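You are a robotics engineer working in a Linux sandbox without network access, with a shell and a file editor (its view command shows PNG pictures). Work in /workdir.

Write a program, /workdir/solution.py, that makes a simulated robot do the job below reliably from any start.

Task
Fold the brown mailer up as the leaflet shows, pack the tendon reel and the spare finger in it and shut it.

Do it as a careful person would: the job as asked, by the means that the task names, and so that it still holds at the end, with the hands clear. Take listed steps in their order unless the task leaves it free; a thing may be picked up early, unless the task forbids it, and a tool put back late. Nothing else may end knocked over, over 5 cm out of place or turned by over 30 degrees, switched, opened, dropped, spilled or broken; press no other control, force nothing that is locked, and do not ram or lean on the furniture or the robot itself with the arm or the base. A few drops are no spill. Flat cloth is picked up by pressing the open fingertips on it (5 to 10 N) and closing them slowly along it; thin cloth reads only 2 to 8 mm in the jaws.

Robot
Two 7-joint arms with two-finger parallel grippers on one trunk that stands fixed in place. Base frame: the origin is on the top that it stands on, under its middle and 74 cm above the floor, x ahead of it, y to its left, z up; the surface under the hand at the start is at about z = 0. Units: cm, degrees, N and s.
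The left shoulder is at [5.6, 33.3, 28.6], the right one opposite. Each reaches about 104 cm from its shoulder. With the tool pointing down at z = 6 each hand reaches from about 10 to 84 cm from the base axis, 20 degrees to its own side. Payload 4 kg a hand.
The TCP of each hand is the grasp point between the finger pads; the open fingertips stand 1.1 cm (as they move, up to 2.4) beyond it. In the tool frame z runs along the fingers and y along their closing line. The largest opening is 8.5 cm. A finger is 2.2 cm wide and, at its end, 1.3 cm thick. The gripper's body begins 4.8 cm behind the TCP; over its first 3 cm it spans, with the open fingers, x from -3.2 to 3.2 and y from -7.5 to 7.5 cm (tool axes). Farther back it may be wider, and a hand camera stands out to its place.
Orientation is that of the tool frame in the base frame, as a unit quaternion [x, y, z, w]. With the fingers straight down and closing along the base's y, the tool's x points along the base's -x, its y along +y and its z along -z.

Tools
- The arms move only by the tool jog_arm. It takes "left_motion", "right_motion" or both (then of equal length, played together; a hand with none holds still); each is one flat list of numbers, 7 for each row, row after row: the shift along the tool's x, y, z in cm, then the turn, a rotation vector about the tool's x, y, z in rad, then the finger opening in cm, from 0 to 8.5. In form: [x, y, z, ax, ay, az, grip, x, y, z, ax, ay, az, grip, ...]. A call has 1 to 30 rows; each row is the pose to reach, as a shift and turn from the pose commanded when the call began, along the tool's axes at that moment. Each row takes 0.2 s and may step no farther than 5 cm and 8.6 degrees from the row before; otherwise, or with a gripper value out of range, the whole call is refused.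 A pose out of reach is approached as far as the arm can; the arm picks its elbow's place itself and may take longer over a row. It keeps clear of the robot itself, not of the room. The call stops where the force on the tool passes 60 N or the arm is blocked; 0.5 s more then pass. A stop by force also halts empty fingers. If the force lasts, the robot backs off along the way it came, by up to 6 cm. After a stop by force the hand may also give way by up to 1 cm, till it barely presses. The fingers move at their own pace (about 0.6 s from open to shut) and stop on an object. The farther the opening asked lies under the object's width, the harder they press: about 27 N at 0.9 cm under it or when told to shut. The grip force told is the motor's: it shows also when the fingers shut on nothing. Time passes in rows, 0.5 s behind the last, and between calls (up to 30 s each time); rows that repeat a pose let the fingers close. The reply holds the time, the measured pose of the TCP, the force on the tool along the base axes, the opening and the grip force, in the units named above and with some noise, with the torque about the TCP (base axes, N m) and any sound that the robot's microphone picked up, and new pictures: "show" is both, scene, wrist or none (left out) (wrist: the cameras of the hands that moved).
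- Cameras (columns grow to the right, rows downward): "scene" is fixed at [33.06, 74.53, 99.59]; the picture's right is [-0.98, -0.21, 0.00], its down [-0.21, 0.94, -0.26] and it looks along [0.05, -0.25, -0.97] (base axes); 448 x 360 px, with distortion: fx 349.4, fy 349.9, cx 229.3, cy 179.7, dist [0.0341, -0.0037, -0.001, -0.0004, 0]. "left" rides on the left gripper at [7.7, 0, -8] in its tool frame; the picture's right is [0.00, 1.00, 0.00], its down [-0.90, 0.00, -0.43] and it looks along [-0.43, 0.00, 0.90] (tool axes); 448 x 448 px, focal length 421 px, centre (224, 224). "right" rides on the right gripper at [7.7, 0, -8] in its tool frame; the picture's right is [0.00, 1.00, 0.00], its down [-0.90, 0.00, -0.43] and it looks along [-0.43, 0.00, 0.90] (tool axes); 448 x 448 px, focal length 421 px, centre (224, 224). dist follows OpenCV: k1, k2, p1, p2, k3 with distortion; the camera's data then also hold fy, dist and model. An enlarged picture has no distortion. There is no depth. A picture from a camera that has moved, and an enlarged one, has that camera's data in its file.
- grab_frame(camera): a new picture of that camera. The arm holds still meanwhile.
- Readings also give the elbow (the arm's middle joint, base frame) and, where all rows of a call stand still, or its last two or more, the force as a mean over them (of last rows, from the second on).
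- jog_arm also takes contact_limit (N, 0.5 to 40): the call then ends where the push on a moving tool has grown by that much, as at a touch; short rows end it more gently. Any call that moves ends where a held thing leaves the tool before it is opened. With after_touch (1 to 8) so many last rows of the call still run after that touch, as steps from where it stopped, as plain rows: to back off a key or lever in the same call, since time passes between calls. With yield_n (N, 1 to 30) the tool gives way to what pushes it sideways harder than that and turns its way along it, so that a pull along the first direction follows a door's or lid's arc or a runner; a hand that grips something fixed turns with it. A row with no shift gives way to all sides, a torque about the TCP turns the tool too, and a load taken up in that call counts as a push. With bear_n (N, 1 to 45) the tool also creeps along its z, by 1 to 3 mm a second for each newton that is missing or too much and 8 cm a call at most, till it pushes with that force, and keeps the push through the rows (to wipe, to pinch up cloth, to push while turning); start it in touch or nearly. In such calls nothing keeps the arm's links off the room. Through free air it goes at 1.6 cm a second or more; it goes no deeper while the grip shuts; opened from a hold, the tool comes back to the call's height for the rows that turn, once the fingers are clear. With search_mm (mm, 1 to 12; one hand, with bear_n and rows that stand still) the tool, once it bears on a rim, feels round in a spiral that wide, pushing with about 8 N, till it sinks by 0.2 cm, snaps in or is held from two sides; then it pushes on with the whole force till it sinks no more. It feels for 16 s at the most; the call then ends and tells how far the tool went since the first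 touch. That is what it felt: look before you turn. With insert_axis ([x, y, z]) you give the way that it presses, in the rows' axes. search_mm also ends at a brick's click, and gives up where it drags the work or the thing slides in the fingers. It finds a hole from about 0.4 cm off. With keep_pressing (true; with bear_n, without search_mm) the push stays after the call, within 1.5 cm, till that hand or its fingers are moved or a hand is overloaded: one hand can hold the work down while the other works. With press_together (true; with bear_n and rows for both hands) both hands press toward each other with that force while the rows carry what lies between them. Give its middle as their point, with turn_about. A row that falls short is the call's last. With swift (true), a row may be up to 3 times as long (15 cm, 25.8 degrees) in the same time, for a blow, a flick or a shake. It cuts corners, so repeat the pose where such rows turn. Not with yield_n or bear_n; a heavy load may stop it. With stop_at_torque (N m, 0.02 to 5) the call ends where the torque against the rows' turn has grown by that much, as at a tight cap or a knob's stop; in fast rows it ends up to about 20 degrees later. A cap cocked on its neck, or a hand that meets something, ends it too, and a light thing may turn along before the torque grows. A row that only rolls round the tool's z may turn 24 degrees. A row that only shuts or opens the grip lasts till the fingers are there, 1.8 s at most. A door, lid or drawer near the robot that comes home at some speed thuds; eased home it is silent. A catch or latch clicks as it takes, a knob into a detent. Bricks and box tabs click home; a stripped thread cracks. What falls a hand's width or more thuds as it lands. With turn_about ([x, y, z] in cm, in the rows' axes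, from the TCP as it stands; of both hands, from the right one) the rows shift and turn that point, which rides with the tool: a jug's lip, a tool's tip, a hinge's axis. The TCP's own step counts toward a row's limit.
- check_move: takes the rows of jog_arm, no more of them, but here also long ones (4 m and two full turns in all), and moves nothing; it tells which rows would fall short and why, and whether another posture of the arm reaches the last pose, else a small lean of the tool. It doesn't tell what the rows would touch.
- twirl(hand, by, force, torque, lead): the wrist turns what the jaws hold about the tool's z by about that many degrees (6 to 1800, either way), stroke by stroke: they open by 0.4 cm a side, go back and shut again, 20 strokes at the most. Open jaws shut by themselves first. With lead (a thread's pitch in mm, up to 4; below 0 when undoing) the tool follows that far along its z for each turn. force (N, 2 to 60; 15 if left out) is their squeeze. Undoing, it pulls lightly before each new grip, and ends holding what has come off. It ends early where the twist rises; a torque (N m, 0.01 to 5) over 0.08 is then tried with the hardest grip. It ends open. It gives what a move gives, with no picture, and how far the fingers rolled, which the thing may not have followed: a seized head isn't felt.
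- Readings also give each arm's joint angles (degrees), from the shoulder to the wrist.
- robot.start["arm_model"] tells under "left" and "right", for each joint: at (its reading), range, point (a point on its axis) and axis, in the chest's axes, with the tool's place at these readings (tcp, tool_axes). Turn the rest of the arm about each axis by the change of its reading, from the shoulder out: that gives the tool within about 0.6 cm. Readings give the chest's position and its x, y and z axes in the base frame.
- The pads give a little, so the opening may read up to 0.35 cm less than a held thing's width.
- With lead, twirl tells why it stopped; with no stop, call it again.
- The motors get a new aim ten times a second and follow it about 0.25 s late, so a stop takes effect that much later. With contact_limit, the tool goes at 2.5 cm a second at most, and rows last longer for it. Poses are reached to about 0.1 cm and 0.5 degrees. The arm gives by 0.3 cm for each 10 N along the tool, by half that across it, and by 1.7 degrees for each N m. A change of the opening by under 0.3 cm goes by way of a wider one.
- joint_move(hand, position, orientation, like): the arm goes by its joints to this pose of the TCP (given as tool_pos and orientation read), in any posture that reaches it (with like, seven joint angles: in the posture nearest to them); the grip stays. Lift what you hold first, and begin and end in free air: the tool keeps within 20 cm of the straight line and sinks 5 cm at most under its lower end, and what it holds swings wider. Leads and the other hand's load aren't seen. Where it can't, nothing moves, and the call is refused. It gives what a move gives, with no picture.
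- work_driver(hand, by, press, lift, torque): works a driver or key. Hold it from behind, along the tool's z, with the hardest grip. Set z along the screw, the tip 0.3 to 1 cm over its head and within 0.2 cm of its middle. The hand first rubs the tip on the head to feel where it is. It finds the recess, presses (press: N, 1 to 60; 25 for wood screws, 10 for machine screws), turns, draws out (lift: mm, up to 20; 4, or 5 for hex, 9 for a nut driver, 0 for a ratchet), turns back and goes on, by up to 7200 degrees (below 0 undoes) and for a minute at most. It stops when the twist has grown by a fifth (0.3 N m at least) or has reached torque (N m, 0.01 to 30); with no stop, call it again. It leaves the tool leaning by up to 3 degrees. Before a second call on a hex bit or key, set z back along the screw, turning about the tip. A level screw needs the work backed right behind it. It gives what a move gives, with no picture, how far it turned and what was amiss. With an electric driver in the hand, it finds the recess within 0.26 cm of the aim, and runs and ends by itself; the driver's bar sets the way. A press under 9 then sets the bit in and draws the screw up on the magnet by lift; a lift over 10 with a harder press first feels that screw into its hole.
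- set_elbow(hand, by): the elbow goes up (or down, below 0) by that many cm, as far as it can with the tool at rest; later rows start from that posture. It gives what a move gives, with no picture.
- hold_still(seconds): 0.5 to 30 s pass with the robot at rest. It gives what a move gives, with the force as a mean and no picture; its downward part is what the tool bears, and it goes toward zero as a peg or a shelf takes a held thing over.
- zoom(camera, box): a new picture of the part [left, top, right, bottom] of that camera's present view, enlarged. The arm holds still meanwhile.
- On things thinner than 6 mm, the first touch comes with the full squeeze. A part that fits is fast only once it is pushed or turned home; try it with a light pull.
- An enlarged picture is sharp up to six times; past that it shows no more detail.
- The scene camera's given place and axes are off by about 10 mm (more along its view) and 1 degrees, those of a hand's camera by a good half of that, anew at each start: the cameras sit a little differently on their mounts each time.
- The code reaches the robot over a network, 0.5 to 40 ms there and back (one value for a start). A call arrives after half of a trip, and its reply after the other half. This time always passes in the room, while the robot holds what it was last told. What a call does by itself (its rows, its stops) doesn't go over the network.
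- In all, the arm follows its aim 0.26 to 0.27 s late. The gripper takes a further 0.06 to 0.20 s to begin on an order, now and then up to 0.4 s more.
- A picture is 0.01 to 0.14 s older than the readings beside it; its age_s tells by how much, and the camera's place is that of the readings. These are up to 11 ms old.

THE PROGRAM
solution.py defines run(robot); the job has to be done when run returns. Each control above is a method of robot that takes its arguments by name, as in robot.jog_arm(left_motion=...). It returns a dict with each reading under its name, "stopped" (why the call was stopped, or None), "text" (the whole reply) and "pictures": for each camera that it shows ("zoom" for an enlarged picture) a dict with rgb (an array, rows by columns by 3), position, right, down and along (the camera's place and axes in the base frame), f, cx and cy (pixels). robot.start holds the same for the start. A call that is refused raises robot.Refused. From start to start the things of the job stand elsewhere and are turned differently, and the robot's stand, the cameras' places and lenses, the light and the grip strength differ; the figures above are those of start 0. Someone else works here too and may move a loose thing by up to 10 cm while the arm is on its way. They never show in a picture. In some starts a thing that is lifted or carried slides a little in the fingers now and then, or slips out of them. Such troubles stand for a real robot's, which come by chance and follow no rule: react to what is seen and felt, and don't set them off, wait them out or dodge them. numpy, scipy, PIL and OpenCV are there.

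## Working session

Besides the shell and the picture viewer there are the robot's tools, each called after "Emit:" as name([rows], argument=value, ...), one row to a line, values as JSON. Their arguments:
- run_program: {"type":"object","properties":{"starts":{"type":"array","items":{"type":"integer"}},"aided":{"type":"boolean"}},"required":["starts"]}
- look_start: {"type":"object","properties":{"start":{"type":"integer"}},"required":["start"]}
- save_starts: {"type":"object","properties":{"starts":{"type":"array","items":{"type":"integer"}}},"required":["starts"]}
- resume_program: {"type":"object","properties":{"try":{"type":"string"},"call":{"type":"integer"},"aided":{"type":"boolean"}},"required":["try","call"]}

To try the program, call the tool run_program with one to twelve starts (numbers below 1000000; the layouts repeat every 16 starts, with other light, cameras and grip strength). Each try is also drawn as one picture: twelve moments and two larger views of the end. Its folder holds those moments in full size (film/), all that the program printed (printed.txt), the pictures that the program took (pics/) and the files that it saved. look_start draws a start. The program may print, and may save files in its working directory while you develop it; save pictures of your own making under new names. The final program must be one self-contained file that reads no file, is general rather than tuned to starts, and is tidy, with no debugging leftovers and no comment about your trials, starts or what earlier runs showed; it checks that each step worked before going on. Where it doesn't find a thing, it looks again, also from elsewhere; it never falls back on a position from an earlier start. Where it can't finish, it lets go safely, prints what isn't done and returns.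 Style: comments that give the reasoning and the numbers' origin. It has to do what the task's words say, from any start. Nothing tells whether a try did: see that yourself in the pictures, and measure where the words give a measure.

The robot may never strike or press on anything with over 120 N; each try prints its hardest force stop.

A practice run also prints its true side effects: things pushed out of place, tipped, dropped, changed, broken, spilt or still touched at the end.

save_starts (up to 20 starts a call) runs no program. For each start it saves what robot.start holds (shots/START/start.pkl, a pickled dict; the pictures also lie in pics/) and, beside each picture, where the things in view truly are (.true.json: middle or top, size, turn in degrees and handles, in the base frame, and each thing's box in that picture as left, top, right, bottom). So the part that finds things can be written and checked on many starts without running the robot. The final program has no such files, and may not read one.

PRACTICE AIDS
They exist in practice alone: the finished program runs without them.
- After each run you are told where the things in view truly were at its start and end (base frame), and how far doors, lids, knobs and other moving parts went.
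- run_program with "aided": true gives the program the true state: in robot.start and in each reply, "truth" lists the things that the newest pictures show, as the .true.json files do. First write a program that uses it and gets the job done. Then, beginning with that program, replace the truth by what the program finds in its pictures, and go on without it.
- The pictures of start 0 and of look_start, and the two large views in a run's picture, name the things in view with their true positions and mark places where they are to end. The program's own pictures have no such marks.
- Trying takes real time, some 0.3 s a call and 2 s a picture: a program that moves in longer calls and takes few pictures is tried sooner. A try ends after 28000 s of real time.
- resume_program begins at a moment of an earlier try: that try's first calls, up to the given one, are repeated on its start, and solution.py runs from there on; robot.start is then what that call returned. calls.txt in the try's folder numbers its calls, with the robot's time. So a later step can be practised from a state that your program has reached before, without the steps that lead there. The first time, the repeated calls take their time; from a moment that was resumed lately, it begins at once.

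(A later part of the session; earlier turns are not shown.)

```bash
cd /workdir && cat src/g_job.py
```

```text
# ---------------------------------------------------------------------------- holding and sliding the card

class Holding(Looking):
    def __init__(self, robot):
        super().__init__(robot)
        self.folds = {}                   # the angles that the steps so far were meant to leave
        self.anchor = None                # the holder's pose and the site when it first touched
        self.false_alarms = 0

    def moved_meanwhile(self, hands=HANDS):
        """Whether a glance before touching the card called for a proper look, which is then done."""
        if self.false_alarms or not self.card_has_moved(hands):
            self.false_alarms = 0
            return False
        before = self.site
        self.find_card()
        self.false_alarms = site_distance(self.site, before) < 1.5
        return True

    def take_hold(self, hand, hold, force):
        arms = self.arms
        pose = placed(self.site, hold.pose)
        if hold.kind in ('pinch', 'lid'):
            astride = backed_off(placed(self.site, hold.hover), -7)
            if arms.move(hand, [astride], contact_limit=5):
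                raise Trouble('a finger met the edge that it was to pass')
            arms.move(hand, [pose._replace(grip=3.5)] + [pose] * 5)
            self.anchor, self.held = (pose, self.site), (hand, hold)
            if not 0.08 < arms.pose(hand).grip < 0.7:
                raise Trouble('the jaws did not shut on the card')
            if hold.kind == 'pinch':
                self.seen = {**self.seen, 'front wall': 90}
        else:
            arms.move(hand, [pose._replace(p=pose.p + Z * 0.7)], stride=1.5)
            if not arms.touch(hand, -1.3 * Z, 2.5):
                raise Trouble('nothing to hold down where the card should be')
            self.anchor, self.held, self.seen = (arms.pose(hand), self.site), (hand, hold), {**self.seen, 'base': 0}
            arms.keep_pressing(hand, force)
            self.even_out(hand, force)
        self.follow_holder()

    def even_out(self, hand, force):
        """The arm twists under load: share the push between both tips and take out any drag."""
        arms = self.arms
        for _ in range(3):
            pose, push, aim = arms.pose(hand), arms.force(hand), arms.aim[hand]
            tip = pose.p + pose.R[:, 2] * tip_z(pose.grip)
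            axis = unit(np.cross(pose.R[:, 1], Z))
            torque = (arms.torque(hand) - np.cross(tip - pose.p, push)) @ axis
            if abs(torque) < 0.8 * force and norm(push[:2]) < 0.15 * force:
                break
            turn = rot(axis, torque * 0.02)                       # the wrist gives 0.017 degrees per N cm
            evened = Pose(tip + turn @ (aim.p - tip) + push * [1, 1, 0] / 35, turn @ aim.R, aim.grip)
            arms.keep_pressing(hand, force, evened)

    def follow_holder(self):
        """The card goes with the fingers that hold it, which give a little under load."""
        (then, site), now = self.anchor, self.arms.pose(self.held[0])
        turn = wrap(heading(now.R @ then.R.T @ X))
        tips = [pose.p + pose.R[:, 2] * tip_z(now.grip) for pose in (then, now)]
        centre = tips[1] + rot(Z, turn) @ (site * [1, 1, 0] - tips[0])
        self.site = np.array([*centre[:2], site[2] + turn])

    def let_go(self):
        if not self.held:
            return
        arms, (hand, hold) = self.arms, self.held
        arms.settle(hand)
        if hold.kind in ('pinch', 'lid'):
            arms.move(hand, [arms.aim[hand]._replace(grip=3.5)] * 3 + [backed_off(placed(self.site, hold.hover), -7)] * 2)
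            if hold.kind == 'pinch' and not locked(self.seen):
                self.seen = {**self.seen, 'front wall': 73}       # it springs back until a side holds it
        else:
            arms.bear(hand, [arms.aim[hand]] * 6, 2.5)            # ease off first, or the card is flicked along
            self.follow_holder()
            arms.shift(hand, Z * 1.5, stride=0.5)
        self.held = None
        arms.move(hand, [placed(self.site, hold.hover)], stride=2)

    def slide(self, slides, goal):
        """Draw the card to another site, taking a new hold wherever the last one runs out."""
        arms, route, holds, k = self.arms, slides.route(goal), slides.holds, 0
        poses = placed(route[:, None], stacked([hold.pose for hold in holds]))
        margin = {hand: np.transpose([slides.hold_margin(hand, hold, route) for hold in holds]) for hand in HANDS}
        while k < len(route) - 1:
            options = []
            for hand in HANDS:
                least = np.minimum.accumulate(margin[hand][k:])
                options += [(run - 1, min(least[run - 1, j], 3) - holds[j].pose.R[2, 2] * 4, hand, j)
                            for j, run in enumerate((least > 0.1).sum(0)) if run > 1]
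            if not options:
                raise Trouble('no hand can slide the card any further')
            run, _, hand, j = max(options)
            self.let_go()
            way = [Pose(poses.p[i, j], poses.R[i, j], OPEN) for i in range(k, k + run + 1)]
            if not self.travel(hand, placed(self.site, holds[j].hover), then=way):
                raise Trouble('no free way to the card')
            if k == 0 and self.moved_meanwhile([hand]):
                raise Trouble('the card has been moved')
            self.take_hold(hand, holds[j], 8)
            # Aim at the planned sites, whatever the hold has done to the card.
            aim = arms.aim[hand]
            grasp = Pose(to_local(self.site, aim.p), rot(Z, -self.site[2]) @ aim.R, aim.grip)
            rows = [placed(site, grasp) for site in route[k + run:k:-3][::-1]]
            if slides.pinched:
                arms.move(hand, [row._replace(p=row.p + Z * 0.1) for row in rows] + rows[-1:])
            else:
                arms.bear(hand, [aim._replace(p=row.p) for row in rows], 8, stride=0.5)
            self.follow_holder()
            self.let_go()
            k += run


# ---------------------------------------------------------------------------- bending

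class Bending(Holding):
    def press_edge(self, hand, beside, out, push):
        """Slide a fingertip along the table until it presses on the card's edge.

        The card is 2.4 mm thick and the arm finds its aim to 1 mm, so the tip's height is set by
        force: it bears lightly on the table, where the arm gives 1 cm for 33 N.
        """
        arms = self.arms
        arms.move(hand, [beside._replace(p=beside.p + Z * 0.6)], stride=1.5)
        if not arms.touch(hand, -1.0 * Z, 2.5):                   # beyond the table's edge: go by the known height
            overhangs = self.room.table.depth(beside.p + beside.R[:, 2] * 2.4) < -3
            arms.move(hand, shifted([beside], Z * (-0.3 if overhangs else 0.03)))
            arms.bear(hand, [arms.aim[hand]] * 14, push, -out)
            return True
        table = arms.pose(hand).p[2]
        lightly = min(0.5 * push, 4)
        arms.shift(hand, Z * (arms.force(hand)[2] - lightly) / 33)
        arms.shift(hand, -out * 0.8, stride=0.4)
        for attempt in range(6):
            force, above = arms.force(hand), arms.pose(hand).p[2] - table
            if above > CARD / 2:
                return False
            # More than this, and the push might all be the table's friction.
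            if attempt and 0.8 < force[2] < push and force @ out > max(0.6 * force[2] + 0.3 * push, 0.7 * push):
                return True
            rise = (force[2] - lightly) / 33 - max(above, 0) * (force[2] < 0.8)
            arms.bear(hand, [arms.aim[hand]._replace(p=arms.aim[hand].p + Z * rise)] * 10, push, -out)
        return True

    def start_flap(self, hand, lift, beside):
        """Lift a flat flap by its edge until it stays a little above the table.

        Returns where the tool met the edge, or None if the edge slipped off.
        """
        arms, turn = self.arms, rot(Z, self.site[2])
        out = turn @ lift.out
        pressing = self.press_edge(hand, beside, out, lift.push)
        felt, edge, carried = arms.pose(hand), arms.aim[hand], False
        if pressing:
            give = lift.push / 22                                 # arm and card give 1 cm for 22 N
            arc = [edge._replace(p=edge.p + out * give + turn @ swung(
                       lift, {name: share * angle for name, angle in lift.top.items()}, give))
                   for share in np.r_[np.arange(0.04, 0.6, 0.05), 0.7, 0.85, 1, 1, 1]]
            if lift.panel != 'tuck flap':
                arms.bear(hand, arc, lift.push, -out)
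            else:                                                 # a constant push would buckle the lid
                arms.move(hand, arc)
            carried = norm(arms.force(hand)) > 2
            arms.move(hand, [*arc[-4:-8:-1], arc[-7]._replace(p=arc[-7].p + out * (give + 2.2))])
        arms.move(hand, [beside._replace(p=felt.p + out * 1.8 + Z * 0.7)])
        arms.settle(hand)
        return felt.p if carried else None

    def wall_path(self, step, hand, path):
        """Start a wall that lies flat, and return the rest of its stroke from where the edge is felt."""
        arms, lift = self.arms, LIFTS[step.subject]
        if is_begun(lift, step.before):
            return path[4:]
        for _ in range(4):
            felt = self.start_flap(hand, lift, path[1])
            if felt is not None:
                break
        else:
            raise Trouble('the edge kept slipping off the finger')
        # Take the edge anew, now well up on the finger.
        out, offset = rot(Z, self.site[2]) @ lift.out, felt - path[2].p
        path[7] = path[7]._replace(p=path[7].p + out * 0.3)
        arms.move(hand, shifted(path[4:8], offset), stride=2.5)
        arms.bear(hand, [arms.aim[hand]] * 9, 0.7 * lift.push, -out)
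        return shifted(path[8:], offset + out * ((arms.aim[hand].p - path[7].p - offset) @ out + 0.3))

    def raise_side(self, step, hand, path):
        """The holder tilts the card about the far side's crease meanwhile."""
        arms, holder = self.arms, OTHER[hand]
        out, level = rot(Z, self.site[2]) @ X * SIGN[step.subject], arms.aim[holder]
        tilt = self.site * [1, 1, 0] - out * HALF_X, rot(np.cross(out, Z), SIDE_TILT)
        path, offset = [swivelled(pose, *tilt) for pose in path], 0
        arms.move(holder, [swivelled(level, *tilt)] * 2, swing=1)
        arms.move(hand, [path[1]], stride=1.5)
        if side_point(step.subject, self.seen)[1] < 1.2:          # still flat: feel for its edge
            arms.bear(hand, [arms.aim[hand]] * 12, 3.5, -out)
            offset = out * np.clip((arms.aim[hand].p - path[2].p) @ out + 0.2, -1, 1)
        stopped = arms.move(hand, shifted(path[3:], offset))
        arms.move(holder, [level] * 2, swing=1)
        return stopped

    def roll_side(self, hand, path):
        """If the tab has not clicked, take the side higher up and drag it down again while the jaws shut."""
        arms, clicks, bottom = self.arms, self.arms.clicks, path[-5]
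        again = [(0, 1.1)] * 4 + [(1, 1.1), (2.2, 1.1), (2.2, 1.1)] + [(2.2 - 0.2 * k, max(0.9 - 0.15 * k, 0)) for k in range(12)]
        stopped = arms.move(hand, path[2:-4])
        for _ in range(3):
            if not stopped and arms.clicks == clicks:
                stopped = arms.move(hand, [Pose(bottom.p + Z * up, bottom.R, grip) for up, grip in again])
        return stopped or arms.move(hand, path[-4:])

    def bend(self, step, plan):
        arms, hand = self.arms, plan.worker
        path = [placed(self.site, pose) for pose in plan.stroke]
        if step.kind == 'wall':
            path = self.wall_path(step, hand, path)
        elif step.kind != 'side' and arms.move(hand, [path[1]], contact_limit=5):
            raise Trouble('a finger met the card too early')
        step.stroked = True
        if step.kind == 'wall':
            stopped = arms.move(hand, path)
        elif step.kind == 'side':
            stopped = self.raise_side(step, hand, path)
        elif step.kind == 'roll':
            stopped = self.roll_side(hand, path)
        elif step.kind in ('square', 'seat'):
            arms.touch(hand, -1.4 * Z, 3)
            arms.bear(hand, [arms.aim[hand]] * 14, 13 if step.kind == 'square' else min(15 + 8 * len(step.tried), 45))
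            stopped = arms.move(hand, path[3:], stride=0.5)
        elif step.kind == 'upright':
            # Near 150 degrees the ears come up against the sides; from there on it takes force and time.
            lowest = np.argmin([pose.p[2] for pose in path])
            arms.move(hand, path[2:lowest])
            arms.bear(hand, [arms.aim[hand]] * 60, 35)
            stopped = arms.move(hand, path[lowest:])
        else:
            stopped = arms.move(hand, path[2:])
        self.seen = {**self.seen, **{name: angle for name, angle in step.bent.items() if angle != step.before.get(name)}}
        if self.held:
            self.follow_holder()
        if stopped:
            raise Trouble(stopped)


# ---------------------------------------------------------------------------- packing

class Packing(Bending):
    def __init__(self, robot):
        super().__init__(robot)
        self.carried = None               # (item, hand, the pose that it was picked up in)
        self.left_at = None               # where an item last left the jaws
        self.packed = []

    def picks(self, item, hand, strokes, card_dots):
        """For each stroke, the best pose to pick an item up in and its margin."""
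        sites, found = self.lying[item] + np.outer(item.yaws, Z), []
        self.mind(set(self.lying) - {item})
        for *_, pose in strokes:
            poses = placed(sites, Pose(pose.p - (*item.place, OVER_FLOOR), pose.R, np.full(len(sites), min(pose.grip + 3.2, OPEN))))
            margin = np.minimum(*(comfort(self.room, hand, poses._replace(p=poses.p + Z * up), 0) for up in (0, 9))) + 0.7
            goal, merit = polar(hand, placed(self.site, pose))[5], np.full(len(sites), -99.)
            for k in np.nonzero(margin > 0)[0]:
                above = [picked(poses, k)._replace(p=poses.p[k] + Z * up) for up in (0, 3, 6, 9)]
                margin[k] = min(margin[k], *(2 * hand_gap(pose, card_dots) - 0.8 for pose in above))
                merit[k] = min(margin[k], 2.5) - abs(polar(hand, above[0])[5] - goal) / 200
            found.append((picked(poses, merit.argmax()), margin[merit.argmax()]))
        self.mind(self.lying)
        return found

    def is_holding(self, item, hand):
        return abs(self.arms.pose(hand).grip - item.size[1]) < 0.65

    def pick(self, item, hand, stroke):
        """Look once more from just above, since the item may have been moved; then take it and lift it."""
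        arms = self.arms
        for _ in range(5):
            before, [(pose, margin)] = self.lying[item], self.picks(item, hand, [stroke], self.card_dots())
            if margin < 0 or not self.travel(hand, pose._replace(p=pose.p + Z * 9), then=[pose]):
                raise Trouble(f'the {hand} hand cannot get at the {item.name}')
            site, match = find_item([self.view(hand)], item, self.room.table, before)
            self.note(item, site) if match > 0.7 else self.locate(item)
            [(pose, margin)] = self.picks(item, hand, [stroke], self.card_dots())
            if margin > 0 and norm(pose.p + Z * 9 - arms.pose(hand).p) < 2 and norm(rotvec(pose.R.T @ arms.pose(hand).R)) < 0.2:
                break
        else:
            raise Trouble(f'the {item.name} keeps being moved')
        arms.move(hand, shifted([pose], Z * 9) + shifted([pose], Z * 3))
        if arms.move(hand, [pose], contact_limit=4):
            raise Trouble(f'a finger came down on the {item.name}')
        arms.grip(hand, item.size[1] - SQUEEZE)
        if not self.is_holding(item, hand):
            raise Trouble(f'the jaws missed the {item.name}')
        half = np.array(item.size) / 2
        balls = to_world(self.lying[item], np.linspace(half[1] - half[0], half[0] - half[1], 5)[:, None] * X + half[2] * Z)
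        arms.loads[hand] = np.column_stack([(balls - pose.p) @ pose.R, np.full(5, half[1] + 0.4)])
        self.carried = item, hand, arms.aim[hand]
        self.note(item, None)
        if arms.shift(hand, Z * 4, stride=1) or not self.is_holding(item, hand):
            raise Trouble(f'the {item.name} slipped out')

    def set_down(self, pose):
        """Lower what is carried to a pose, then on until it or the hand touches, and let go."""
        arms, (item, hand, _) = self.arms, self.carried
        if arms.move(hand, [pose._replace(grip=item.size[1] - SQUEEZE)], contact_limit=4) and arms.pose(hand).p[2] > pose.p[2] + 1.2:
            arms.shift(hand, Z * 3)
            raise Trouble(f'the {item.name} met something on its way down')
        if not self.is_holding(item, hand):
            raise Trouble(f'the {item.name} slipped out')
        arms.touch(hand, Z * (pose.p[2] - OVER_FLOOR - 0.2 - arms.pose(hand).p[2]), 1.5)
        arms.loads, self.carried, self.left_at = {}, None, arms.pose(hand).p
        arms.shift(hand, Z * 0.1)
        arms.grip(hand, item.size[1] + 0.8)
        arms.shift(hand, Z * 10, stride=2)

    def set_aside(self, item, swept):
        """Take an item to a free spot of the table, well away from these points."""
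        strokes = pack_step(item, {}).prepare().strokes
        _, hand, k = max((min(margin, 2.5) - lean_of(pose.R) / 50, hand, k) for hand in HANDS
                         for k, (pose, margin) in enumerate(self.picks(item, hand, strokes, self.card_dots())))
        stroke = strokes[k]
        self.pick(item, hand, stroke)
        spots = level_grid((15, 0), 75, 3).reshape(-1, 3)
        spots = spots[(self.room.table.depth(spots) > 7) & (self.room.gap(spots + Z) > 7)]
        sites = np.concatenate([spots + Z * yaw for yaw in range(0, 360, 45)])
        poses = placed(sites, Pose(stroke[-1].p - (*item.place, 0), stroke[-1].R, np.full(len(sites), item.size[1] - SQUEEZE)))
        away = spatial.KDTree(swept[:, :2]).query(sites[:, :2])[0]
        merit = (np.interp(away, [0, 9, 22], [0, 60, 73]) + np.interp(comfort(self.room, hand, poses), [0, 0.7, 2], [-99, 0, 15])
                 + np.minimum(self.room.table.depth(poses.p), 12) - 0.15 * norm(poses.p - self.arms.pose(hand).p)
                 + np.minimum(poses.p[:, 0], 15) + np.minimum(norm((sites - SHOULDER[OTHER[hand]])[:, :2]), 30))   # not behind the trunk, nor under the other arm
        for k in np.argsort(-merit)[:40:8]:
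            pose = picked(poses, k)
            if self.travel(hand, pose._replace(p=pose.p + Z * 7), then=[pose]):
                self.set_down(pose)
                return self.locate(item, self.left_at)
        raise Trouble(f'no free way to set the {item.name} aside')

    def pack(self, step, plan):
        item, hand = step.subject, plan.worker
        self.pick(item, hand, plan.stroke)
        for _ in range(3):
            path = [placed(self.site, pose._replace(grip=item.size[1] - SQUEEZE)) for pose in plan.stroke]
            if not self.travel(hand, path[0], then=path):
                raise Trouble('no free way to the box')
            if not self.moved_meanwhile([hand]):
                break
        self.set_down(path[-1])

    def is_packed(self, item):
        """Look into the box.  If the item is not there, it is looked for on the table."""
        views = []
        for _ in range(2):
            spot = to_world(self.site, (*item.place, 1.7))
            views += self.look_at_spot(spot, 30, views, 2.5)
            site, match = find_item(views[-1:], item, None, spot) if views else (spot, 0)
            if match > 0.55 and (abs(to_local(self.site, site * [1, 1, 0]))[:2] < (HALF_X - 2, HALF_Y - 0.5)).all():
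                return True
        return False


# ---------------------------------------------------------------------------- the job

class Job(Packing):
    def in_the_way(self, slides, cell):
        """The points that the card sweeps on its way to a site, and the items near them."""
        swept = to_world(slides.route(cell)[:, None], slides.rim).reshape(-1, 3)
        return swept, [item for item, site in self.lying.items() if norm((swept - site)[:, :2]).min() < 13]

    def clear_the_way(self, steps, wanted):
        """Set aside the items that keep the card from a site for the first of these steps.  Returns those."""
        self.arms.refresh()
        self.mind([])
        slides = Slides(self.room, self.site, self.folds, tight=True)
        cell = better_site(self.room, slides, steps, wanted)
        swept, items = (None, []) if cell is None else self.in_the_way(slides, cell)
        self.mind(self.lying)
        for item in items:
            self.set_aside(item, swept)
        return items

    def make_room(self, steps):
        """In tight quarters: look further, move the items, and at last make do with a narrow margin."""
        for these, wanted in ((steps, 0.9), (steps[:1], 0.25)):
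            if self.reposition(these, wanted, True) or (self.lying and self.clear_the_way(these, wanted) and self.reposition(these, wanted, True)):
                return
        if steps[0].kind == 'pack':
            self.set_aside(steps[0].subject, self.card_dots())    # to where it is easier to pick up
        steps[0].barred.clear()

    def reposition(self, steps, wanted=0.9, tight=False):
        """Slide the card to a site that suits these steps, if there is one."""
        self.arms.refresh()
        slides = Slides(self.room, self.site, self.folds, tight)
        self.rate_picks(steps, raised_dots({}))
        cell = better_site(self.room, slides, steps, wanted, self.lying.values() if steps[0].kind == 'pack' else ())
        if cell is not None and slides.cost[cell] > 0:
            for item in self.in_the_way(slides, cell)[1]:
                before = self.lying[item]
                self.locate(item, insist=False)                   # the card itself may hide it
                if norm((self.lying[item] - before)[:2]) > 1:
                    raise Trouble(f'the {item.name} has been moved')
            self.slide(slides, cell)
            self.find_card()
        return cell is not None

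    def rate_picks(self, steps, card_dots):
        """A way to set an item in the box is only as good as the pick that it needs."""
        for step in steps:
            if step.kind == 'pack':
                step.limit = {hand: np.minimum([3 * margin for _, margin in self.picks(step.subject, hand, step.prepare().strokes, card_dots)], 3)
                              for hand in HANDS}

    def choose(self, steps):
        """The ways to do the first of these steps, after sliding the card if it has none where it lies."""
        step = steps[0]
        if step.kind != 'pack':                                   # until then the items are in the way of some sites
            steps = list(itertools.takewhile(lambda later: later.kind != 'pack', steps))

        def options():
            self.rate_picks([step], self.card_dots())
            return list(itertools.islice(plans(self.room, step, self.site, self.held), 0, 24, 6))

        found = [] if any(site_distance(self.site, site) < 3 for site in step.barred) else options()
        if found and found[0].margin >= 0.8:
            return found
        self.let_go()
        if not (self.reposition(steps) or found):
            self.make_room(steps)
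        return options()

    def get_ready(self, plan):
        """Bring both hands to the start of a plan, if there is a way, without a new hold being taken yet."""
        holder, start = OTHER[plan.worker], placed(self.site, plan.stroke[0])
        if self.held and self.held[0] == holder and self.held[1] is plan.hold and self.try_flights([(plan.worker, start)]):
            return True
        self.let_go()
        if plan.hold is None:
            return self.travel(plan.worker, start, then=[placed(self.site, pose) for pose in plan.stroke])
        return self.meet({plan.worker: start, holder: placed(self.site, plan.hold.hover)})

    def attempt(self, steps):
        """One try at the first of these steps.  Returns whether the hands got as far as doing it."""
        self.pondering_since = None
        for item in LOOKS:
            if item not in self.lying and item not in self.packed:
                self.locate(item, self.left_at)
        step, options = steps[0], self.choose(steps)
        if step.kind == 'pack' and options:
            self.let_go()
            step.tried.append((options[0].worker, options[0].number))
            if len(step.tried) % 3 == 0:
                step.barred.append(self.site)
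            self.pack(step, options[0])
            return True
        plan = next(filter(self.get_ready, options), None)
        if plan is None:
            step.barred.append(self.site)
            raise Trouble('no free way to the card' if options else 'no place where the hands can do it')
        if not self.held and self.moved_meanwhile(HANDS if plan.hold else [plan.worker]):
            return False
        step.tried.append((plan.worker, plan.number))
        if plan.hold and not self.held:
            self.take_hold(OTHER[plan.worker], plan.hold, 25 if plan.hold.kind == 'rim' else 36)
        self.bend(step, plan)
        return True

    def worked(self, step, clicked):
        """Look at what a try has done."""
        if step.kind == 'pack':
            if step.subject not in self.lying and self.is_packed(step.subject):
                self.packed.append(step.subject)
                return True
            self.find_card()
            self.locate(step.subject, self.lying.get(step.subject, self.left_at))
            return False
        if self.held and self.held[1].kind != 'pinch':            # that one serves for many steps, and hides little
            self.let_go()
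        self.find_card(step)
        unheard = step.kind in ('roll', 'seat') and not clicked and len(step.tried) < 4
        return step.is_done(self.seen) and not unheard

    def back_off(self):
        """After a mishap: put down what is carried and take both hands off the card."""
        arms = self.arms
        for hand in HANDS:
            arms.settle(hand, True)
        if self.carried:
            item, hand, taken = self.carried
            self.left_at = arms.pose(hand).p
            if self.is_holding(item, hand) and self.travel(hand, taken._replace(p=taken.p + Z * 6)):
                self.set_down(taken._replace(p=taken.p + Z * OVER_FLOOR))
                self.note(item, self.left_at * [1, 1, 0])
            arms.loads, self.carried = {}, None
        for hand in HANDS:
            if arms.pose(hand).p[2] < 24 and not (self.held and self.held[0] == hand):
                arms.grip(hand, min(arms.pose(hand).grip + 3.5, OPEN))
                arms.move(hand, [backed_off(arms.aim[hand], 7)], stride=1.5)
        self.let_go()

    def recover(self):
        self.pondering_since = None
        for _ in range(2):
            with contextlib.suppress(Trouble):
                return self.back_off()

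    def judge(self, step, clicked):
        """A mishap on the way to a look is no reason to give up yet."""
        for _ in range(2):
            try:
                return self.worked(step, clicked)
            except Trouble:
                self.recover()
        return self.worked(step, clicked)

    def do(self, steps, tries=10):
        """Try the first of these steps until it is seen to have worked."""
        step, clicks = steps[0], self.arms.clicks
        if step.kind == 'upright':                                # the lid's crease may have taken more of the bend, or less
            step = step.again(self.seen)
        for _ in range(tries):
            if step.kind == 'roll' and not locked(self.seen) and self.seen['back wall'] < SQUARE:
                with contextlib.suppress(Trouble):                # it helps, but the side may lock without it
                    self.do([square_step(step.before), step], 1)
            step.stroked = False
            try:
                if not self.attempt([step, *steps[1:]]):
                    continue
                why = 'it did not stay'
            except Trouble as trouble:
                why = str(trouble)
                self.recover()
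            if self.judge(step, self.arms.clicks > clicks):
                self.folds = step.after
                return
            print(f'Trying again to {step.title}: {why}.')
            if step.kind in ('wall', 'upright', 'ear', 'roll', 'seat', 'shut'):
                step = step.again(self.seen)
        raise Trouble('it failed time and again')


def run(robot):
    job, steps = Job(robot), leaflet_steps()
    try:
        job.survey()
        while steps:
            job.do(steps)
            steps.pop(0)
        job.rise()
        print('The mailer is folded, packed and shut.')
    except Trouble as trouble:
        print(f'Giving up: {trouble}. Not done:', '; '.join(step.title for step in steps) or 'taking the hands away')
        job.recover()
        with contextlib.suppress(Trouble):
            job.rise()
```

```bash
cd /workdir && sed -n 286,408p src/b_strokes.py
```

```text
    for raised in [*range(6, 91, 6), 90, 90, 90]:
        x, z = edge(raised, 90 - raised)
        path.append(at(x - CARD / 2, z - depth, 0, raised, 90 - raised))
    path += [at(x + 0.8 * opening, z - depth, opening, 90 - 6 * opening, 6 * opening) for opening in (1.7, 3.4, 5.1, grip, grip)]
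    return path + [at(x + 0.8 * grip, z + 1.5, grip, 40, 36)]


def roll_stroke(side, folds, y, camera, lean):
    """Roll a raised side's inner wall over the ears and squeeze until its tab clicks home.

    One finger of the half open jaws leads the inner wall over.  By then the other one has come
    down outside the outer wall, and shutting the jaws finishes the fold.
    """
    out, R, grip = SIGN[side] * X, leaned(upright(camera), Y, lean), 4.6

    def leading(raised, rolled, away=0.):
        now = side_folds(side, folds, raised, rolled)
        x, z = side_point(side, now, 2.3)
        slope = np.radians(raised + rolled)
        shoulder = max(0.68 * np.sin(slope) + 0.55 * np.cos(slope), 0) / max(np.sin(slope), 0.5)
        return astride(R, out, x + shoulder + away + PAD_Y + grip, y, z, grip), now

    def squeezing(opening, height, slack, rolled):
        x = HALF_X + CARD / 2 + slack - max(0.84 - opening, 0) / 2
        return astride(R, out, x, y, height, opening), side_folds(side, folds, 90, rolled)

    def shoving(raised, tilt, opening, away=0.):
        """Leaned outwards, which lifts the inner finger, the outer one pushes the outer wall."""
        tip = on_panel(f'{side} outer wall', (SIGN[side] * (HALF_X + 5.2), y), {f'{side} outer wall': raised}, -0.2) + out * away
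        pose = astride(R, out, tip @ out, y, tip[2], opening)
        return swivelled(pose, tip, rot(np.cross(Z, out), tilt)), side_folds(side, folds, raised, bent)

    risen, bent = folds[f'{side} outer wall'], folds[f'{side} wall top'] + folds[f'{side} inner wall']
    if bent < 65:
        path = [leading(40, 36, 2)] + [leading(*state) for state in (
            (40, 36), (45, 38), (50, 40), (54, 44), (58, 49), (62, 55), (65, 62), (68, 69), (70, 76), (72, 83), (74, 90), (75, 97), (77, 103))]
        path += [squeezing(grip, 5.8, 1.2, 96), squeezing(grip, 5.4, 0.6, 100)]
    else:                                                         # rolled before: its inner wall offers no face to push on
        path = [shoving(risen, 32, 7.4, 1.2)] + [shoving(raised, 32, 7.4) for raised in np.linspace(risen, 90, 8)]
        path += [shoving(90, tilt, grip + tilt * 0.08) for tilt in (26, 20, 14, 7, 0)]
    path.insert(0, (backed_off(path[0][0], 4), path[0][1]))
    path += [squeezing(*row) for row in ((grip, 4.7, 0.3, 110), (grip, 4.0, 0.3, 119), (4.2, 3.4, 0.3, 128), (3.4, 3.0, 0.3, 140),
                                         (2.6, 3.0, 0.3, 150), (1.8, 3.0, 0.2, 162), (1.2, 3.0, 0.1, 172), (0.6, 3.0, 0, 180))]
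    # The tab rides on the base until it is over its slot.  The shut jaws slide down towards it and drag it in.
    bottom = 1.7 + abs(lean) / 40
    path += [squeezing(0, height, 0, 180) for height in (3.0, 3.0, *np.linspace(3.0, bottom, 9))]
    opened = squeezing(3.0, bottom + 0.2, 1.08, 180)
    return path + [opened] * 3 + [(backed_off(opened[0], 8), opened[1])]


def seat_stroke(side, folds, camera, lean):
    """Press on top of a side whose tab has caught on the edge of its slot without clicking home."""
    R = leaned(upright(camera), Y, lean)
    on_top = pushing(f'{side} wall top', (SIGN[side] * (HALF_X + HEIGHT + 0.3), 0), folds, R)
    return [(on_top._replace(p=on_top.p + Z * height), folds) for height in (4, 0.8, 0, 0.8, 4)]


# The reel goes to the back and the spare finger across the front, clear of where the wings and the
# tuck flap come down.  `camera` is the hand's heading there, `tips` their height above the item's underside.
Item = namedtuple('Item', 'name size place camera tips yaws')
REEL = Item('tendon reel', (5, 5, 1.7), (1.0, 1.6), 90, 0.35, range(0, 360, 20))
FINGER = Item('spare finger', (11.5, 1.8, 1.9), (0, -2.1), 0, 0.7, (0, 180))
SQUEEZE = 1.2                             # asked under an item's width: the full grip
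OVER_FLOOR = 1.8                          # from this high on, an item is lowered by feel


def grasp(item, camera, lean):
    """The hand round an item that lies at the origin, leaned about its closing line."""
    R, width = leaned(upright(camera), upright(camera)[:, 0], lean), item.size[1]
    pad = Z * (item.tips + PAD_X * abs(R[2, 0]) - 0.6 * R[2, 2])  # 0.6 up from the tips
    return Pose(pad - R[:, 2] * (tip_z(width) - 0.6), R, width)


def pack_stroke(item, folds, camera, lean):
    pose = grasp(item, camera, lean)
    return [(pose._replace(p=pose.p + (*item.place, height)), folds) for height in (10, 7.5, 4.5, OVER_FLOOR)]


def wing_stroke(name, folds, yaw, outward, forward):
    """Lift a wing's edge on the flank of the shut fingers, then lay it flat on the lid with their tip."""
    out, furthest, rest = PANELS[name].out, 175, 92
    R = leaned(leaned(upright(yaw), out, outward), -Y, forward)
    shaft = -R[:, 2] @ placement('lid', folds)[0]                 # towards the wrist, in the lid's axes
    flush = np.degrees(np.arctan2(shaft[2], shaft @ out))         # the wing's angle when it lies along the fingers

    def at(angle, pressing=True):
        now, level = {**folds, name: angle}, {**folds, name: max(angle, flush)}
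        edge = [on_panel(name, (out[0] * 13, 17.2), state) for state in (now, level)]
        pose = pushing(name, (out[0] * (13 - 1.6), 17.2 - 1.6 * shaft[1]), level, R)
        return pose._replace(p=pose.p + edge[0] - edge[1]), {**folds, name: angle if pressing else max(angle, rest)}

    below = at(-14)[0]
    easing = [at(angle, False) for angle in range(furthest - 15, rest - 20, -15)]
    return ([(below._replace(p=below.p + out * 3 + Z), folds), (below, folds)]
            + [at(angle) for angle in [*range(0, furthest, 10)] + [furthest] * 12]
            + easing + [(backed_off(easing[-1][0], 5), easing[-1][1])])


def tuck_stroke(folds, x, camera):
    """Take the tuck flap in the jaws and turn it up, no further than square.

    What it has left of its spring presses on the front wall and is what keeps the lid shut.
    No hold is needed: the leaning lid passes the moment on to the table.
    """
    furthest, rest = 100, 48

    def at(angle, grip=0, depth=3.):
        now = {**folds, 'tuck flap': angle}
        return on_lid_end(now, x, camera, depth, grip), now

    path = [at(0, OPEN, depth) for depth in (-3, 3)] + [at(0, grip) for grip in (6, 4, 2, 0, 0, 0, 0)]
    path += [at(angle) for angle in [*range(6, furthest, 6)] + [furthest] * 4 + [*range(furthest - 7, rest, -7)]]
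    return path + [at(rest, grip) for grip in (2, 4, 6, 6)] + [at(rest, 6, -3)]


def shut_stroke(folds, x, camera, sideways):
    """Bring the lid over with one fingertip while the other keeps the tuck flap bent.

    The flap's edge only clears the front wall when it is bent to 106 degrees, more than it keeps
    by itself.  Lid and flap form a roof, and the half open jaws come down on its two slopes.
    """
    loose, first = folds['tuck flap'], folds['back wall'] + folds['lid'] - 90
```

```bash
cd /workdir && cat src/a_core.py
```

```text
"""Fold the brown mailer as its leaflet shows, pack the reel and the spare finger, and shut it.

One hand holds the card while the other bends one crease at a time.  Every bend is a stroke
written in the mailer's own frame; a small planner picks the hand, its lean and the hold, and
slides the card to a better place on the table when nothing fits where it lies.
Units: cm, degrees, N, s.
"""
import contextlib
import functools
import itertools
import time
from collections import namedtuple

import cv2
import numpy as np
from scipy import ndimage, sparse, spatial
from scipy.sparse.csgraph import dijkstra
from scipy.spatial.transform import Rotation

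X, Y, Z = SAME = np.eye(3)
HANDS = ('left', 'right')
OTHER = {'left': 'right', 'right': 'left'}
SIGN = {'left': -1, 'right': 1}          # of the mailer's sides, along its own X


class Trouble(Exception):
    """A step cannot be done or did not work."""


class Stuck(Trouble):
    """An arm cannot go on the way it was sent, though nothing has been touched."""


# ---------------------------------------------------------------------------- small geometry

def norm(v):
    return np.sqrt(np.einsum('...i,...i', v, v))


def unit(v):
    return np.asarray(v, float) / norm(v)[..., None]


@functools.lru_cache(maxsize=256)
def _cross_matrices(*axis):
    x, y, z = unit(axis)
    cross = np.array([[0, -z, y], [z, 0, -x], [-y, x, 0]])
    return cross, cross @ cross


def rot(axis, degrees):
    """Rotation matrices about one axis; degrees may be an array."""
    cross, square = _cross_matrices(*axis)
    a = np.radians(degrees)[..., None, None]
    return SAME + np.sin(a) * cross + (1 - np.cos(a)) * square


def apply(R, v):
    return np.einsum('...ij,...j->...i', R, v)


def rotvec(R):
    return Rotation.from_matrix(R).as_rotvec()


def wrap(degrees):
    return (np.asarray(degrees) + 180) % 360 - 180


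def heading(v):
    return np.degrees(np.arctan2(v[..., 1], v[..., 0]))


def ramp(x, start, end):
    """0 before start, 1 after end, linear between."""
    return float(np.clip((x - start) / (end - start), 0, 1))


def upright(yaw):
    """The tool pointing straight down, its x (the camera's side) towards this heading."""
    return rot(Z, yaw) @ np.diag([1., -1., -1.])


def leaned(R, towards, degrees):
    """The tool R with its wrist leaned towards a level direction."""
    return rot((-towards[1], towards[0], 0), degrees) @ R


def lean_of(R):
    return np.degrees(np.arccos(np.clip(-R[..., 2, 2], -1, 1)))


def to_world(site, points):
    """Mailer frame to base frame; a site is the mailer's (x, y, yaw)."""
    (x, y, yaw), (u, v, w) = (np.moveaxis(np.asarray(part, float), -1, 0) for part in (site, points))
    cos, sin = np.cos(np.radians(yaw)), np.sin(np.radians(yaw))
    return np.stack(np.broadcast_arrays(x + cos * u - sin * v, y + sin * u + cos * v, w), -1)


# ---------------------------------------------------------------------------- the card
# Mailer frame: origin under the middle of the base, +Y towards the lid, +X to its right.
# The outline and the creases were measured in rectified close-ups of the flat blank.

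CARD = 0.24                               # thickness; the creases lie at half of it
HALF_X, HALF_Y, HEIGHT = 8.7, 5.1, 6.05   # creases round the base, and the walls' height
LID, TUCK, WING_X, EAR_X = 10.0, 5.5, 7.75, 8.4
SIDE_END = 21.25                          # free edge of an inner wall in the flat blank
Panel = namedtuple('Panel', 'parent crease out outline')   # out: from the crease, when flat


def _panels():
    def both(half):
        return np.array(half + [(-x, y) for x, y in half[::-1]])

    panels = {
        'base': Panel(None, -5.1, -Y, both([(8.7, -5.1), (8.7, 5.1)])),    # it can rock on its back crease
        'front wall': Panel('base', 5.1, -Y, both([(8.4, -11.15), (8.4, -5.1)])),
        'back wall': Panel('base', 5.1, Y, both([(8.4, 5.1), (8.4, 11.15)])),
        'lid': Panel('back wall', 11.15, Y, both([(7.75, 11.15), (7.75, 21.15)])),
        'tuck flap': Panel('lid', 21.15, Y, both([(7.3, 21.15), (7.3, 24.4), (6.65, 26.0), (5.0, 26.65)])),
    }
    ear = np.array([(8.4, 5.4), (13.15, 5.4), (13.15, 9.4), (10.7, 10.9), (8.4, 11.0)])
    wing = np.array([(7.75, 11.4), (8.6, 11.5), (10.7, 12.9), (13.0, 15.6), (13.0, 18.8), (7.75, 20.6)])
    for side, s in SIGN.items():
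        for name, parent, crease, outline in (
                ('front ear', 'front wall', EAR_X, ear * [1, -1]),
                ('back ear', 'back wall', EAR_X, ear),
                ('lid wing', 'lid', WING_X, wing),
                ('outer wall', 'base', 8.7, [(8.7, -5.2), (14.75, -5.2), (14.75, 5.2), (8.7, 5.2)]),
                ('wall top', f'{side} outer wall', 14.75, [(14.75, -4.9), (15.35, -4.9), (15.35, 4.9), (14.75, 4.9)]),
                ('inner wall', f'{side} wall top', 15.35, [(15.35, -4.85), (21.25, -4.65), (21.25, 4.65), (15.35, 4.85)])):
            panels[f'{side} {name}'] = Panel(parent, crease, s * X, np.array(outline) * [s, 1])
    return panels


PANELS = _panels()


def along_outline(outline, spacing):
    """Points round a closed polygon, about so far apart."""
    ends = np.roll(outline, -1, 0)
    return np.concatenate([np.linspace(a, b, int(np.ceil(norm(b - a) / spacing)), endpoint=False)
                           for a, b in zip(outline, ends)])


def within(outline, points, margin=0.):
    contour = outline.astype('f4')
    return np.array([cv2.pointPolygonTest(contour, (float(x), float(y)), True) > margin for x, y in points], bool)


def spread_over(outline):
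    """Rim and face of a panel as points, closer together than the hand's thinnest link (1.3)."""
    low, high = outline.min(0), outline.max(0)
    grid = np.mgrid[low[0]:high[0]:1.1, low[1]:high[1]:1.1].reshape(2, -1).T
    return np.concatenate([along_outline(outline, 0.8), grid[within(outline, grid, 0.4)]])


DOTS = {name: spread_over(panel.outline) for name, panel in PANELS.items()}


def _lineage(name):
    return (*_lineage(PANELS[name].parent), name) if name else ()


LINEAGE = {name: _lineage(name) for name in PANELS}              # the creases between the table and a panel


@functools.lru_cache(maxsize=4096)
def _placement(name, *angles):
    if name is None:
        return SAME, np.zeros(3)
    parent, crease, out, _ = PANELS[name]
    (R, t), turn = _placement(parent, *angles[:-1]), rot((out[1], -out[0], 0), angles[-1])
    pivot = out * crease + Z * CARD / 2
    return R @ turn, R @ (pivot - turn @ pivot) + t


def placement(name, folds):
    """(R, t) that take a panel from the flat blank to where these fold angles put it."""
    return _placement(name, *(float(folds.get(crease, 0)) for crease in LINEAGE[name]))


def on_panel(name, flat, folds, level=CARD / 2):
    """Where points of the flat blank are; level 0 is the outer face and CARD the inner one."""
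    R, t = placement(name, folds)
    flat = np.asarray(flat, float)
    return flat @ R[:, :2].T + R[:, 2] * level + t


def raised_dots(folds, names=PANELS):
    """Points of the card that stand above the table, in the mailer frame."""
    dots = np.concatenate([on_panel(name, DOTS[name], folds) for name in names])
    return np.concatenate([dots[dots[:, 2] > 0.5], [[0, 0, -99]]])


# ---------------------------------------------------------------------------- hand and arm
# Sizes in the tool frame, from side views of the gripper and from touching the table with it.

PAD_X, PAD_Y = 1.1, 0.72                  # half width and thickness of a fingertip
OPEN = 8.5
Pose = namedtuple('Pose', 'p R grip')


def tip_z(grip):
    """How far the fingertips stand beyond the TCP; they swing back as they open."""
    return np.interp(grip, [0, 2, 4, 6, 8.5], [2.4, 2.43, 2.25, 1.87, 1.09])


@functools.lru_cache(maxsize=256)
def hand_boxes(grip):
    """The hand as boxes (x0, x1, |y|0, |y|1, z0, z1); the first two are the finger's end."""
    t, h = tip_z(grip), grip / 2
    return np.array([
        (-1.1, 1.1, h, h + 0.72, t - 3.7, t),                    # pad
        (-0.8, 0.8, h + 0.6, h + 1.4, t - 3.6, t - 0.55),        # back of the finger
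        (-1.95, 1.95, h + 0.1, h + 1.7, t - 4.8, t - 3.3),       # its joint
        (-0.8, 0.8, h + 1.4, h + 3.1, t - 5.7, t - 4.1),         # its lever
        (-1.95, 1.95, h * 0.7, h + 1.3, -6.5, t - 4.6),          # inner link
        (-1.3, 1.3, 6.0, 7.45, -6.5, -2.9),                      # outer link: stays out when shut
        (-1.95, 1.95, -1, 2.8, -6.5, -4.8),                      # palm
        (-1.95, 1.95, -1, 7.0, -9.7, -6.3),
        (-5.3, 0, -1, 1.6, -12.5, -8.3),                         # plug
        (-4.0, 4.0, -1, 4.0, -31, -9.5),                         # body and wrist
        (4.0, 10.6, -1, 1.6, -13, -8.0),                         # hand camera
        (3.0, 8.4, -1, 4.9, -17.5, -13.8)], 'f4')                # the wrist's own camera housing


def hand_gap(pose, dots, parts=slice(None)):
    """Least distance, axis by axis, from some parts of the hand to a set of points; 3 cm at most."""
    q = (pose.R.T @ dots.T - (pose.p @ pose.R)[:, None]).astype('f4')
    q[1] = abs(q[1])
    q = q[:, None, (abs(q[0] - 2.6) < 11) & (q[1] < 10.5) & (q[2] < 5.5)]
    b = hand_boxes(pose.grip)[parts].T[:, :, None]
    return float(np.maximum(b[0::2] - q, q - b[1::2]).max(0).min(initial=3))


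def lowest_link(pose):
    """Height of the hand's lowest point other than the fingers' ends."""
    b = hand_boxes(pose.grip)[2:]
    x, y, z = pose.R[2]
    return pose.p[2] + ((b[:, :2] * x).min(1) - b[:, 3] * abs(y) + (b[:, 4:] * z).min(1)).min()


# The same hand as balls (x, y, z, radius) for the rougher tests against the room and the other arm.
BALLS = np.array([(0, s * y, z, r) for s in (1, -1)
                  for y, z, r in ((0.6, 1.0, 1.3), (1.2, -2.0, 2.2), (6.7, -4.0, 1.5), (5.8, -7.6, 2.4))]
                 + [(0, 0, -7, 3.4), (-0.6, 0, -11.5, 5.0), (8.5, 0, -10.2, 2.6), (6, 2.6, -15.6, 2.9),
                    (6, -2.6, -15.6, 2.9), (0, 0, -18, 4.5), (0, 0, -24.5, 4.9), (0, 0, -31, 6.0)])
BALL_SPREAD = np.zeros(len(BALLS))
BALL_SPREAD[[0, 1, 4, 5]] = 0.5, 0.5, -0.5, -0.5                 # the fingers' balls move with the opening
LINK_RADII = np.array([5.3] * 10)
ARM_RADII = np.concatenate([BALLS[:, 3], LINK_RADII])

# The arm, from robot.start['arm_model']: shoulder, upper arm, forearm, wrist centre to TCP.
SHOULDER = {'left': np.array([6, 33, 28.58]), 'right': np.array([6, -33, 28.58])}
UPPER_ARM, FOREARM, WRIST = 42.08, 31.43, 30.95


def hand_balls(p, R, grip):
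    fixed = (R.reshape(-1, 3) @ BALLS[:, :3].T).reshape(*R.shape[:-1], len(BALLS))
    spread = R[..., 1:2] * np.asarray(grip)[..., None, None] * BALL_SPREAD
    return np.swapaxes(p[..., None] + fixed + spread, -1, -2)


def posture(hand, p, R):
    """Elbow, wrist and ease of the arm with its elbow up, as the robot carries it.

    Ease is the least margin to a joint's limit, in cm or in steps of 3 to 5 degrees; it is
    negative where the pose should not be asked for.
    """
    axis = R[..., 2]
    wrist = p - WRIST * axis
    span = norm(wrist - SHOULDER[hand])
    towards = (wrist - SHOULDER[hand]) / span[..., None]
    level = norm(towards[..., :2]) + 1e-9
    cosine = np.clip((UPPER_ARM ** 2 + span ** 2 - FOREARM ** 2) / (2 * UPPER_ARM * span), -1, 1)
    up = (Z - towards * towards[..., 2:]) / level[..., None]
    elbow = SHOULDER[hand] + UPPER_ARM * (towards * cosine[..., None] + up * np.sqrt(1 - cosine ** 2)[..., None])
    fore = np.einsum('...i,...ij->...j', unit(wrist - elbow), R)     # the forearm in tool axes
    bend = np.degrees(np.arccos(np.clip(fore[..., 2], -1, 1)))       # joint 6
    roll = heading(fore)                                             # joint 7
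    sideways = (towards[..., 0] * axis[..., 1] - towards[..., 1] * axis[..., 0]) / level
    under = (unit(wrist - elbow) * up).sum(-1) * (axis * towards).sum(-1) \
        - (unit(wrist - elbow) * towards).sum(-1) * (axis * up).sum(-1)
    twist = np.degrees(np.arctan2(abs(sideways), under))             # joint 5
    ease = np.minimum.reduce([71.5 - span, span - 25.5, span * level - 12,
                              (113 - bend) / 3, (bend - 14) / 3, (160 - abs(roll)) / 4, (110 - twist) / 5,
                              (165 - abs(heading(towards))) / 5])
    return elbow, wrist, ease


def arm_balls(hand, p, R, grip, elbow=None):
    """Centres of the balls of hand, forearm and upper arm (ARM_RADII), and the arm's ease."""
    usual, wrist, ease = posture(hand, p, R)
    elbow = (usual if elbow is None else elbow)[..., None, :]
    fore = elbow + (wrist[..., None, :] - elbow) * np.linspace(0, 0.8, 5)[:, None]
    upper = SHOULDER[hand] + (elbow - SHOULDER[hand]) * np.linspace(0.17, 0.83, 5)[:, None]
    return np.concatenate([hand_balls(p, R, grip), fore, upper], -2), ease


def balls_gap(a, a_radii, b, b_radii):
    """Least gap between two sets of balls; leading axes broadcast."""
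    squared = (a ** 2).sum(-1)[..., :, None] + (b ** 2).sum(-1)[..., None, :] - 2 * a @ np.swapaxes(b, -1, -2)
    return (np.sqrt(np.maximum(squared, 0)) - a_radii[:, None] - b_radii).min((-1, -2))
```

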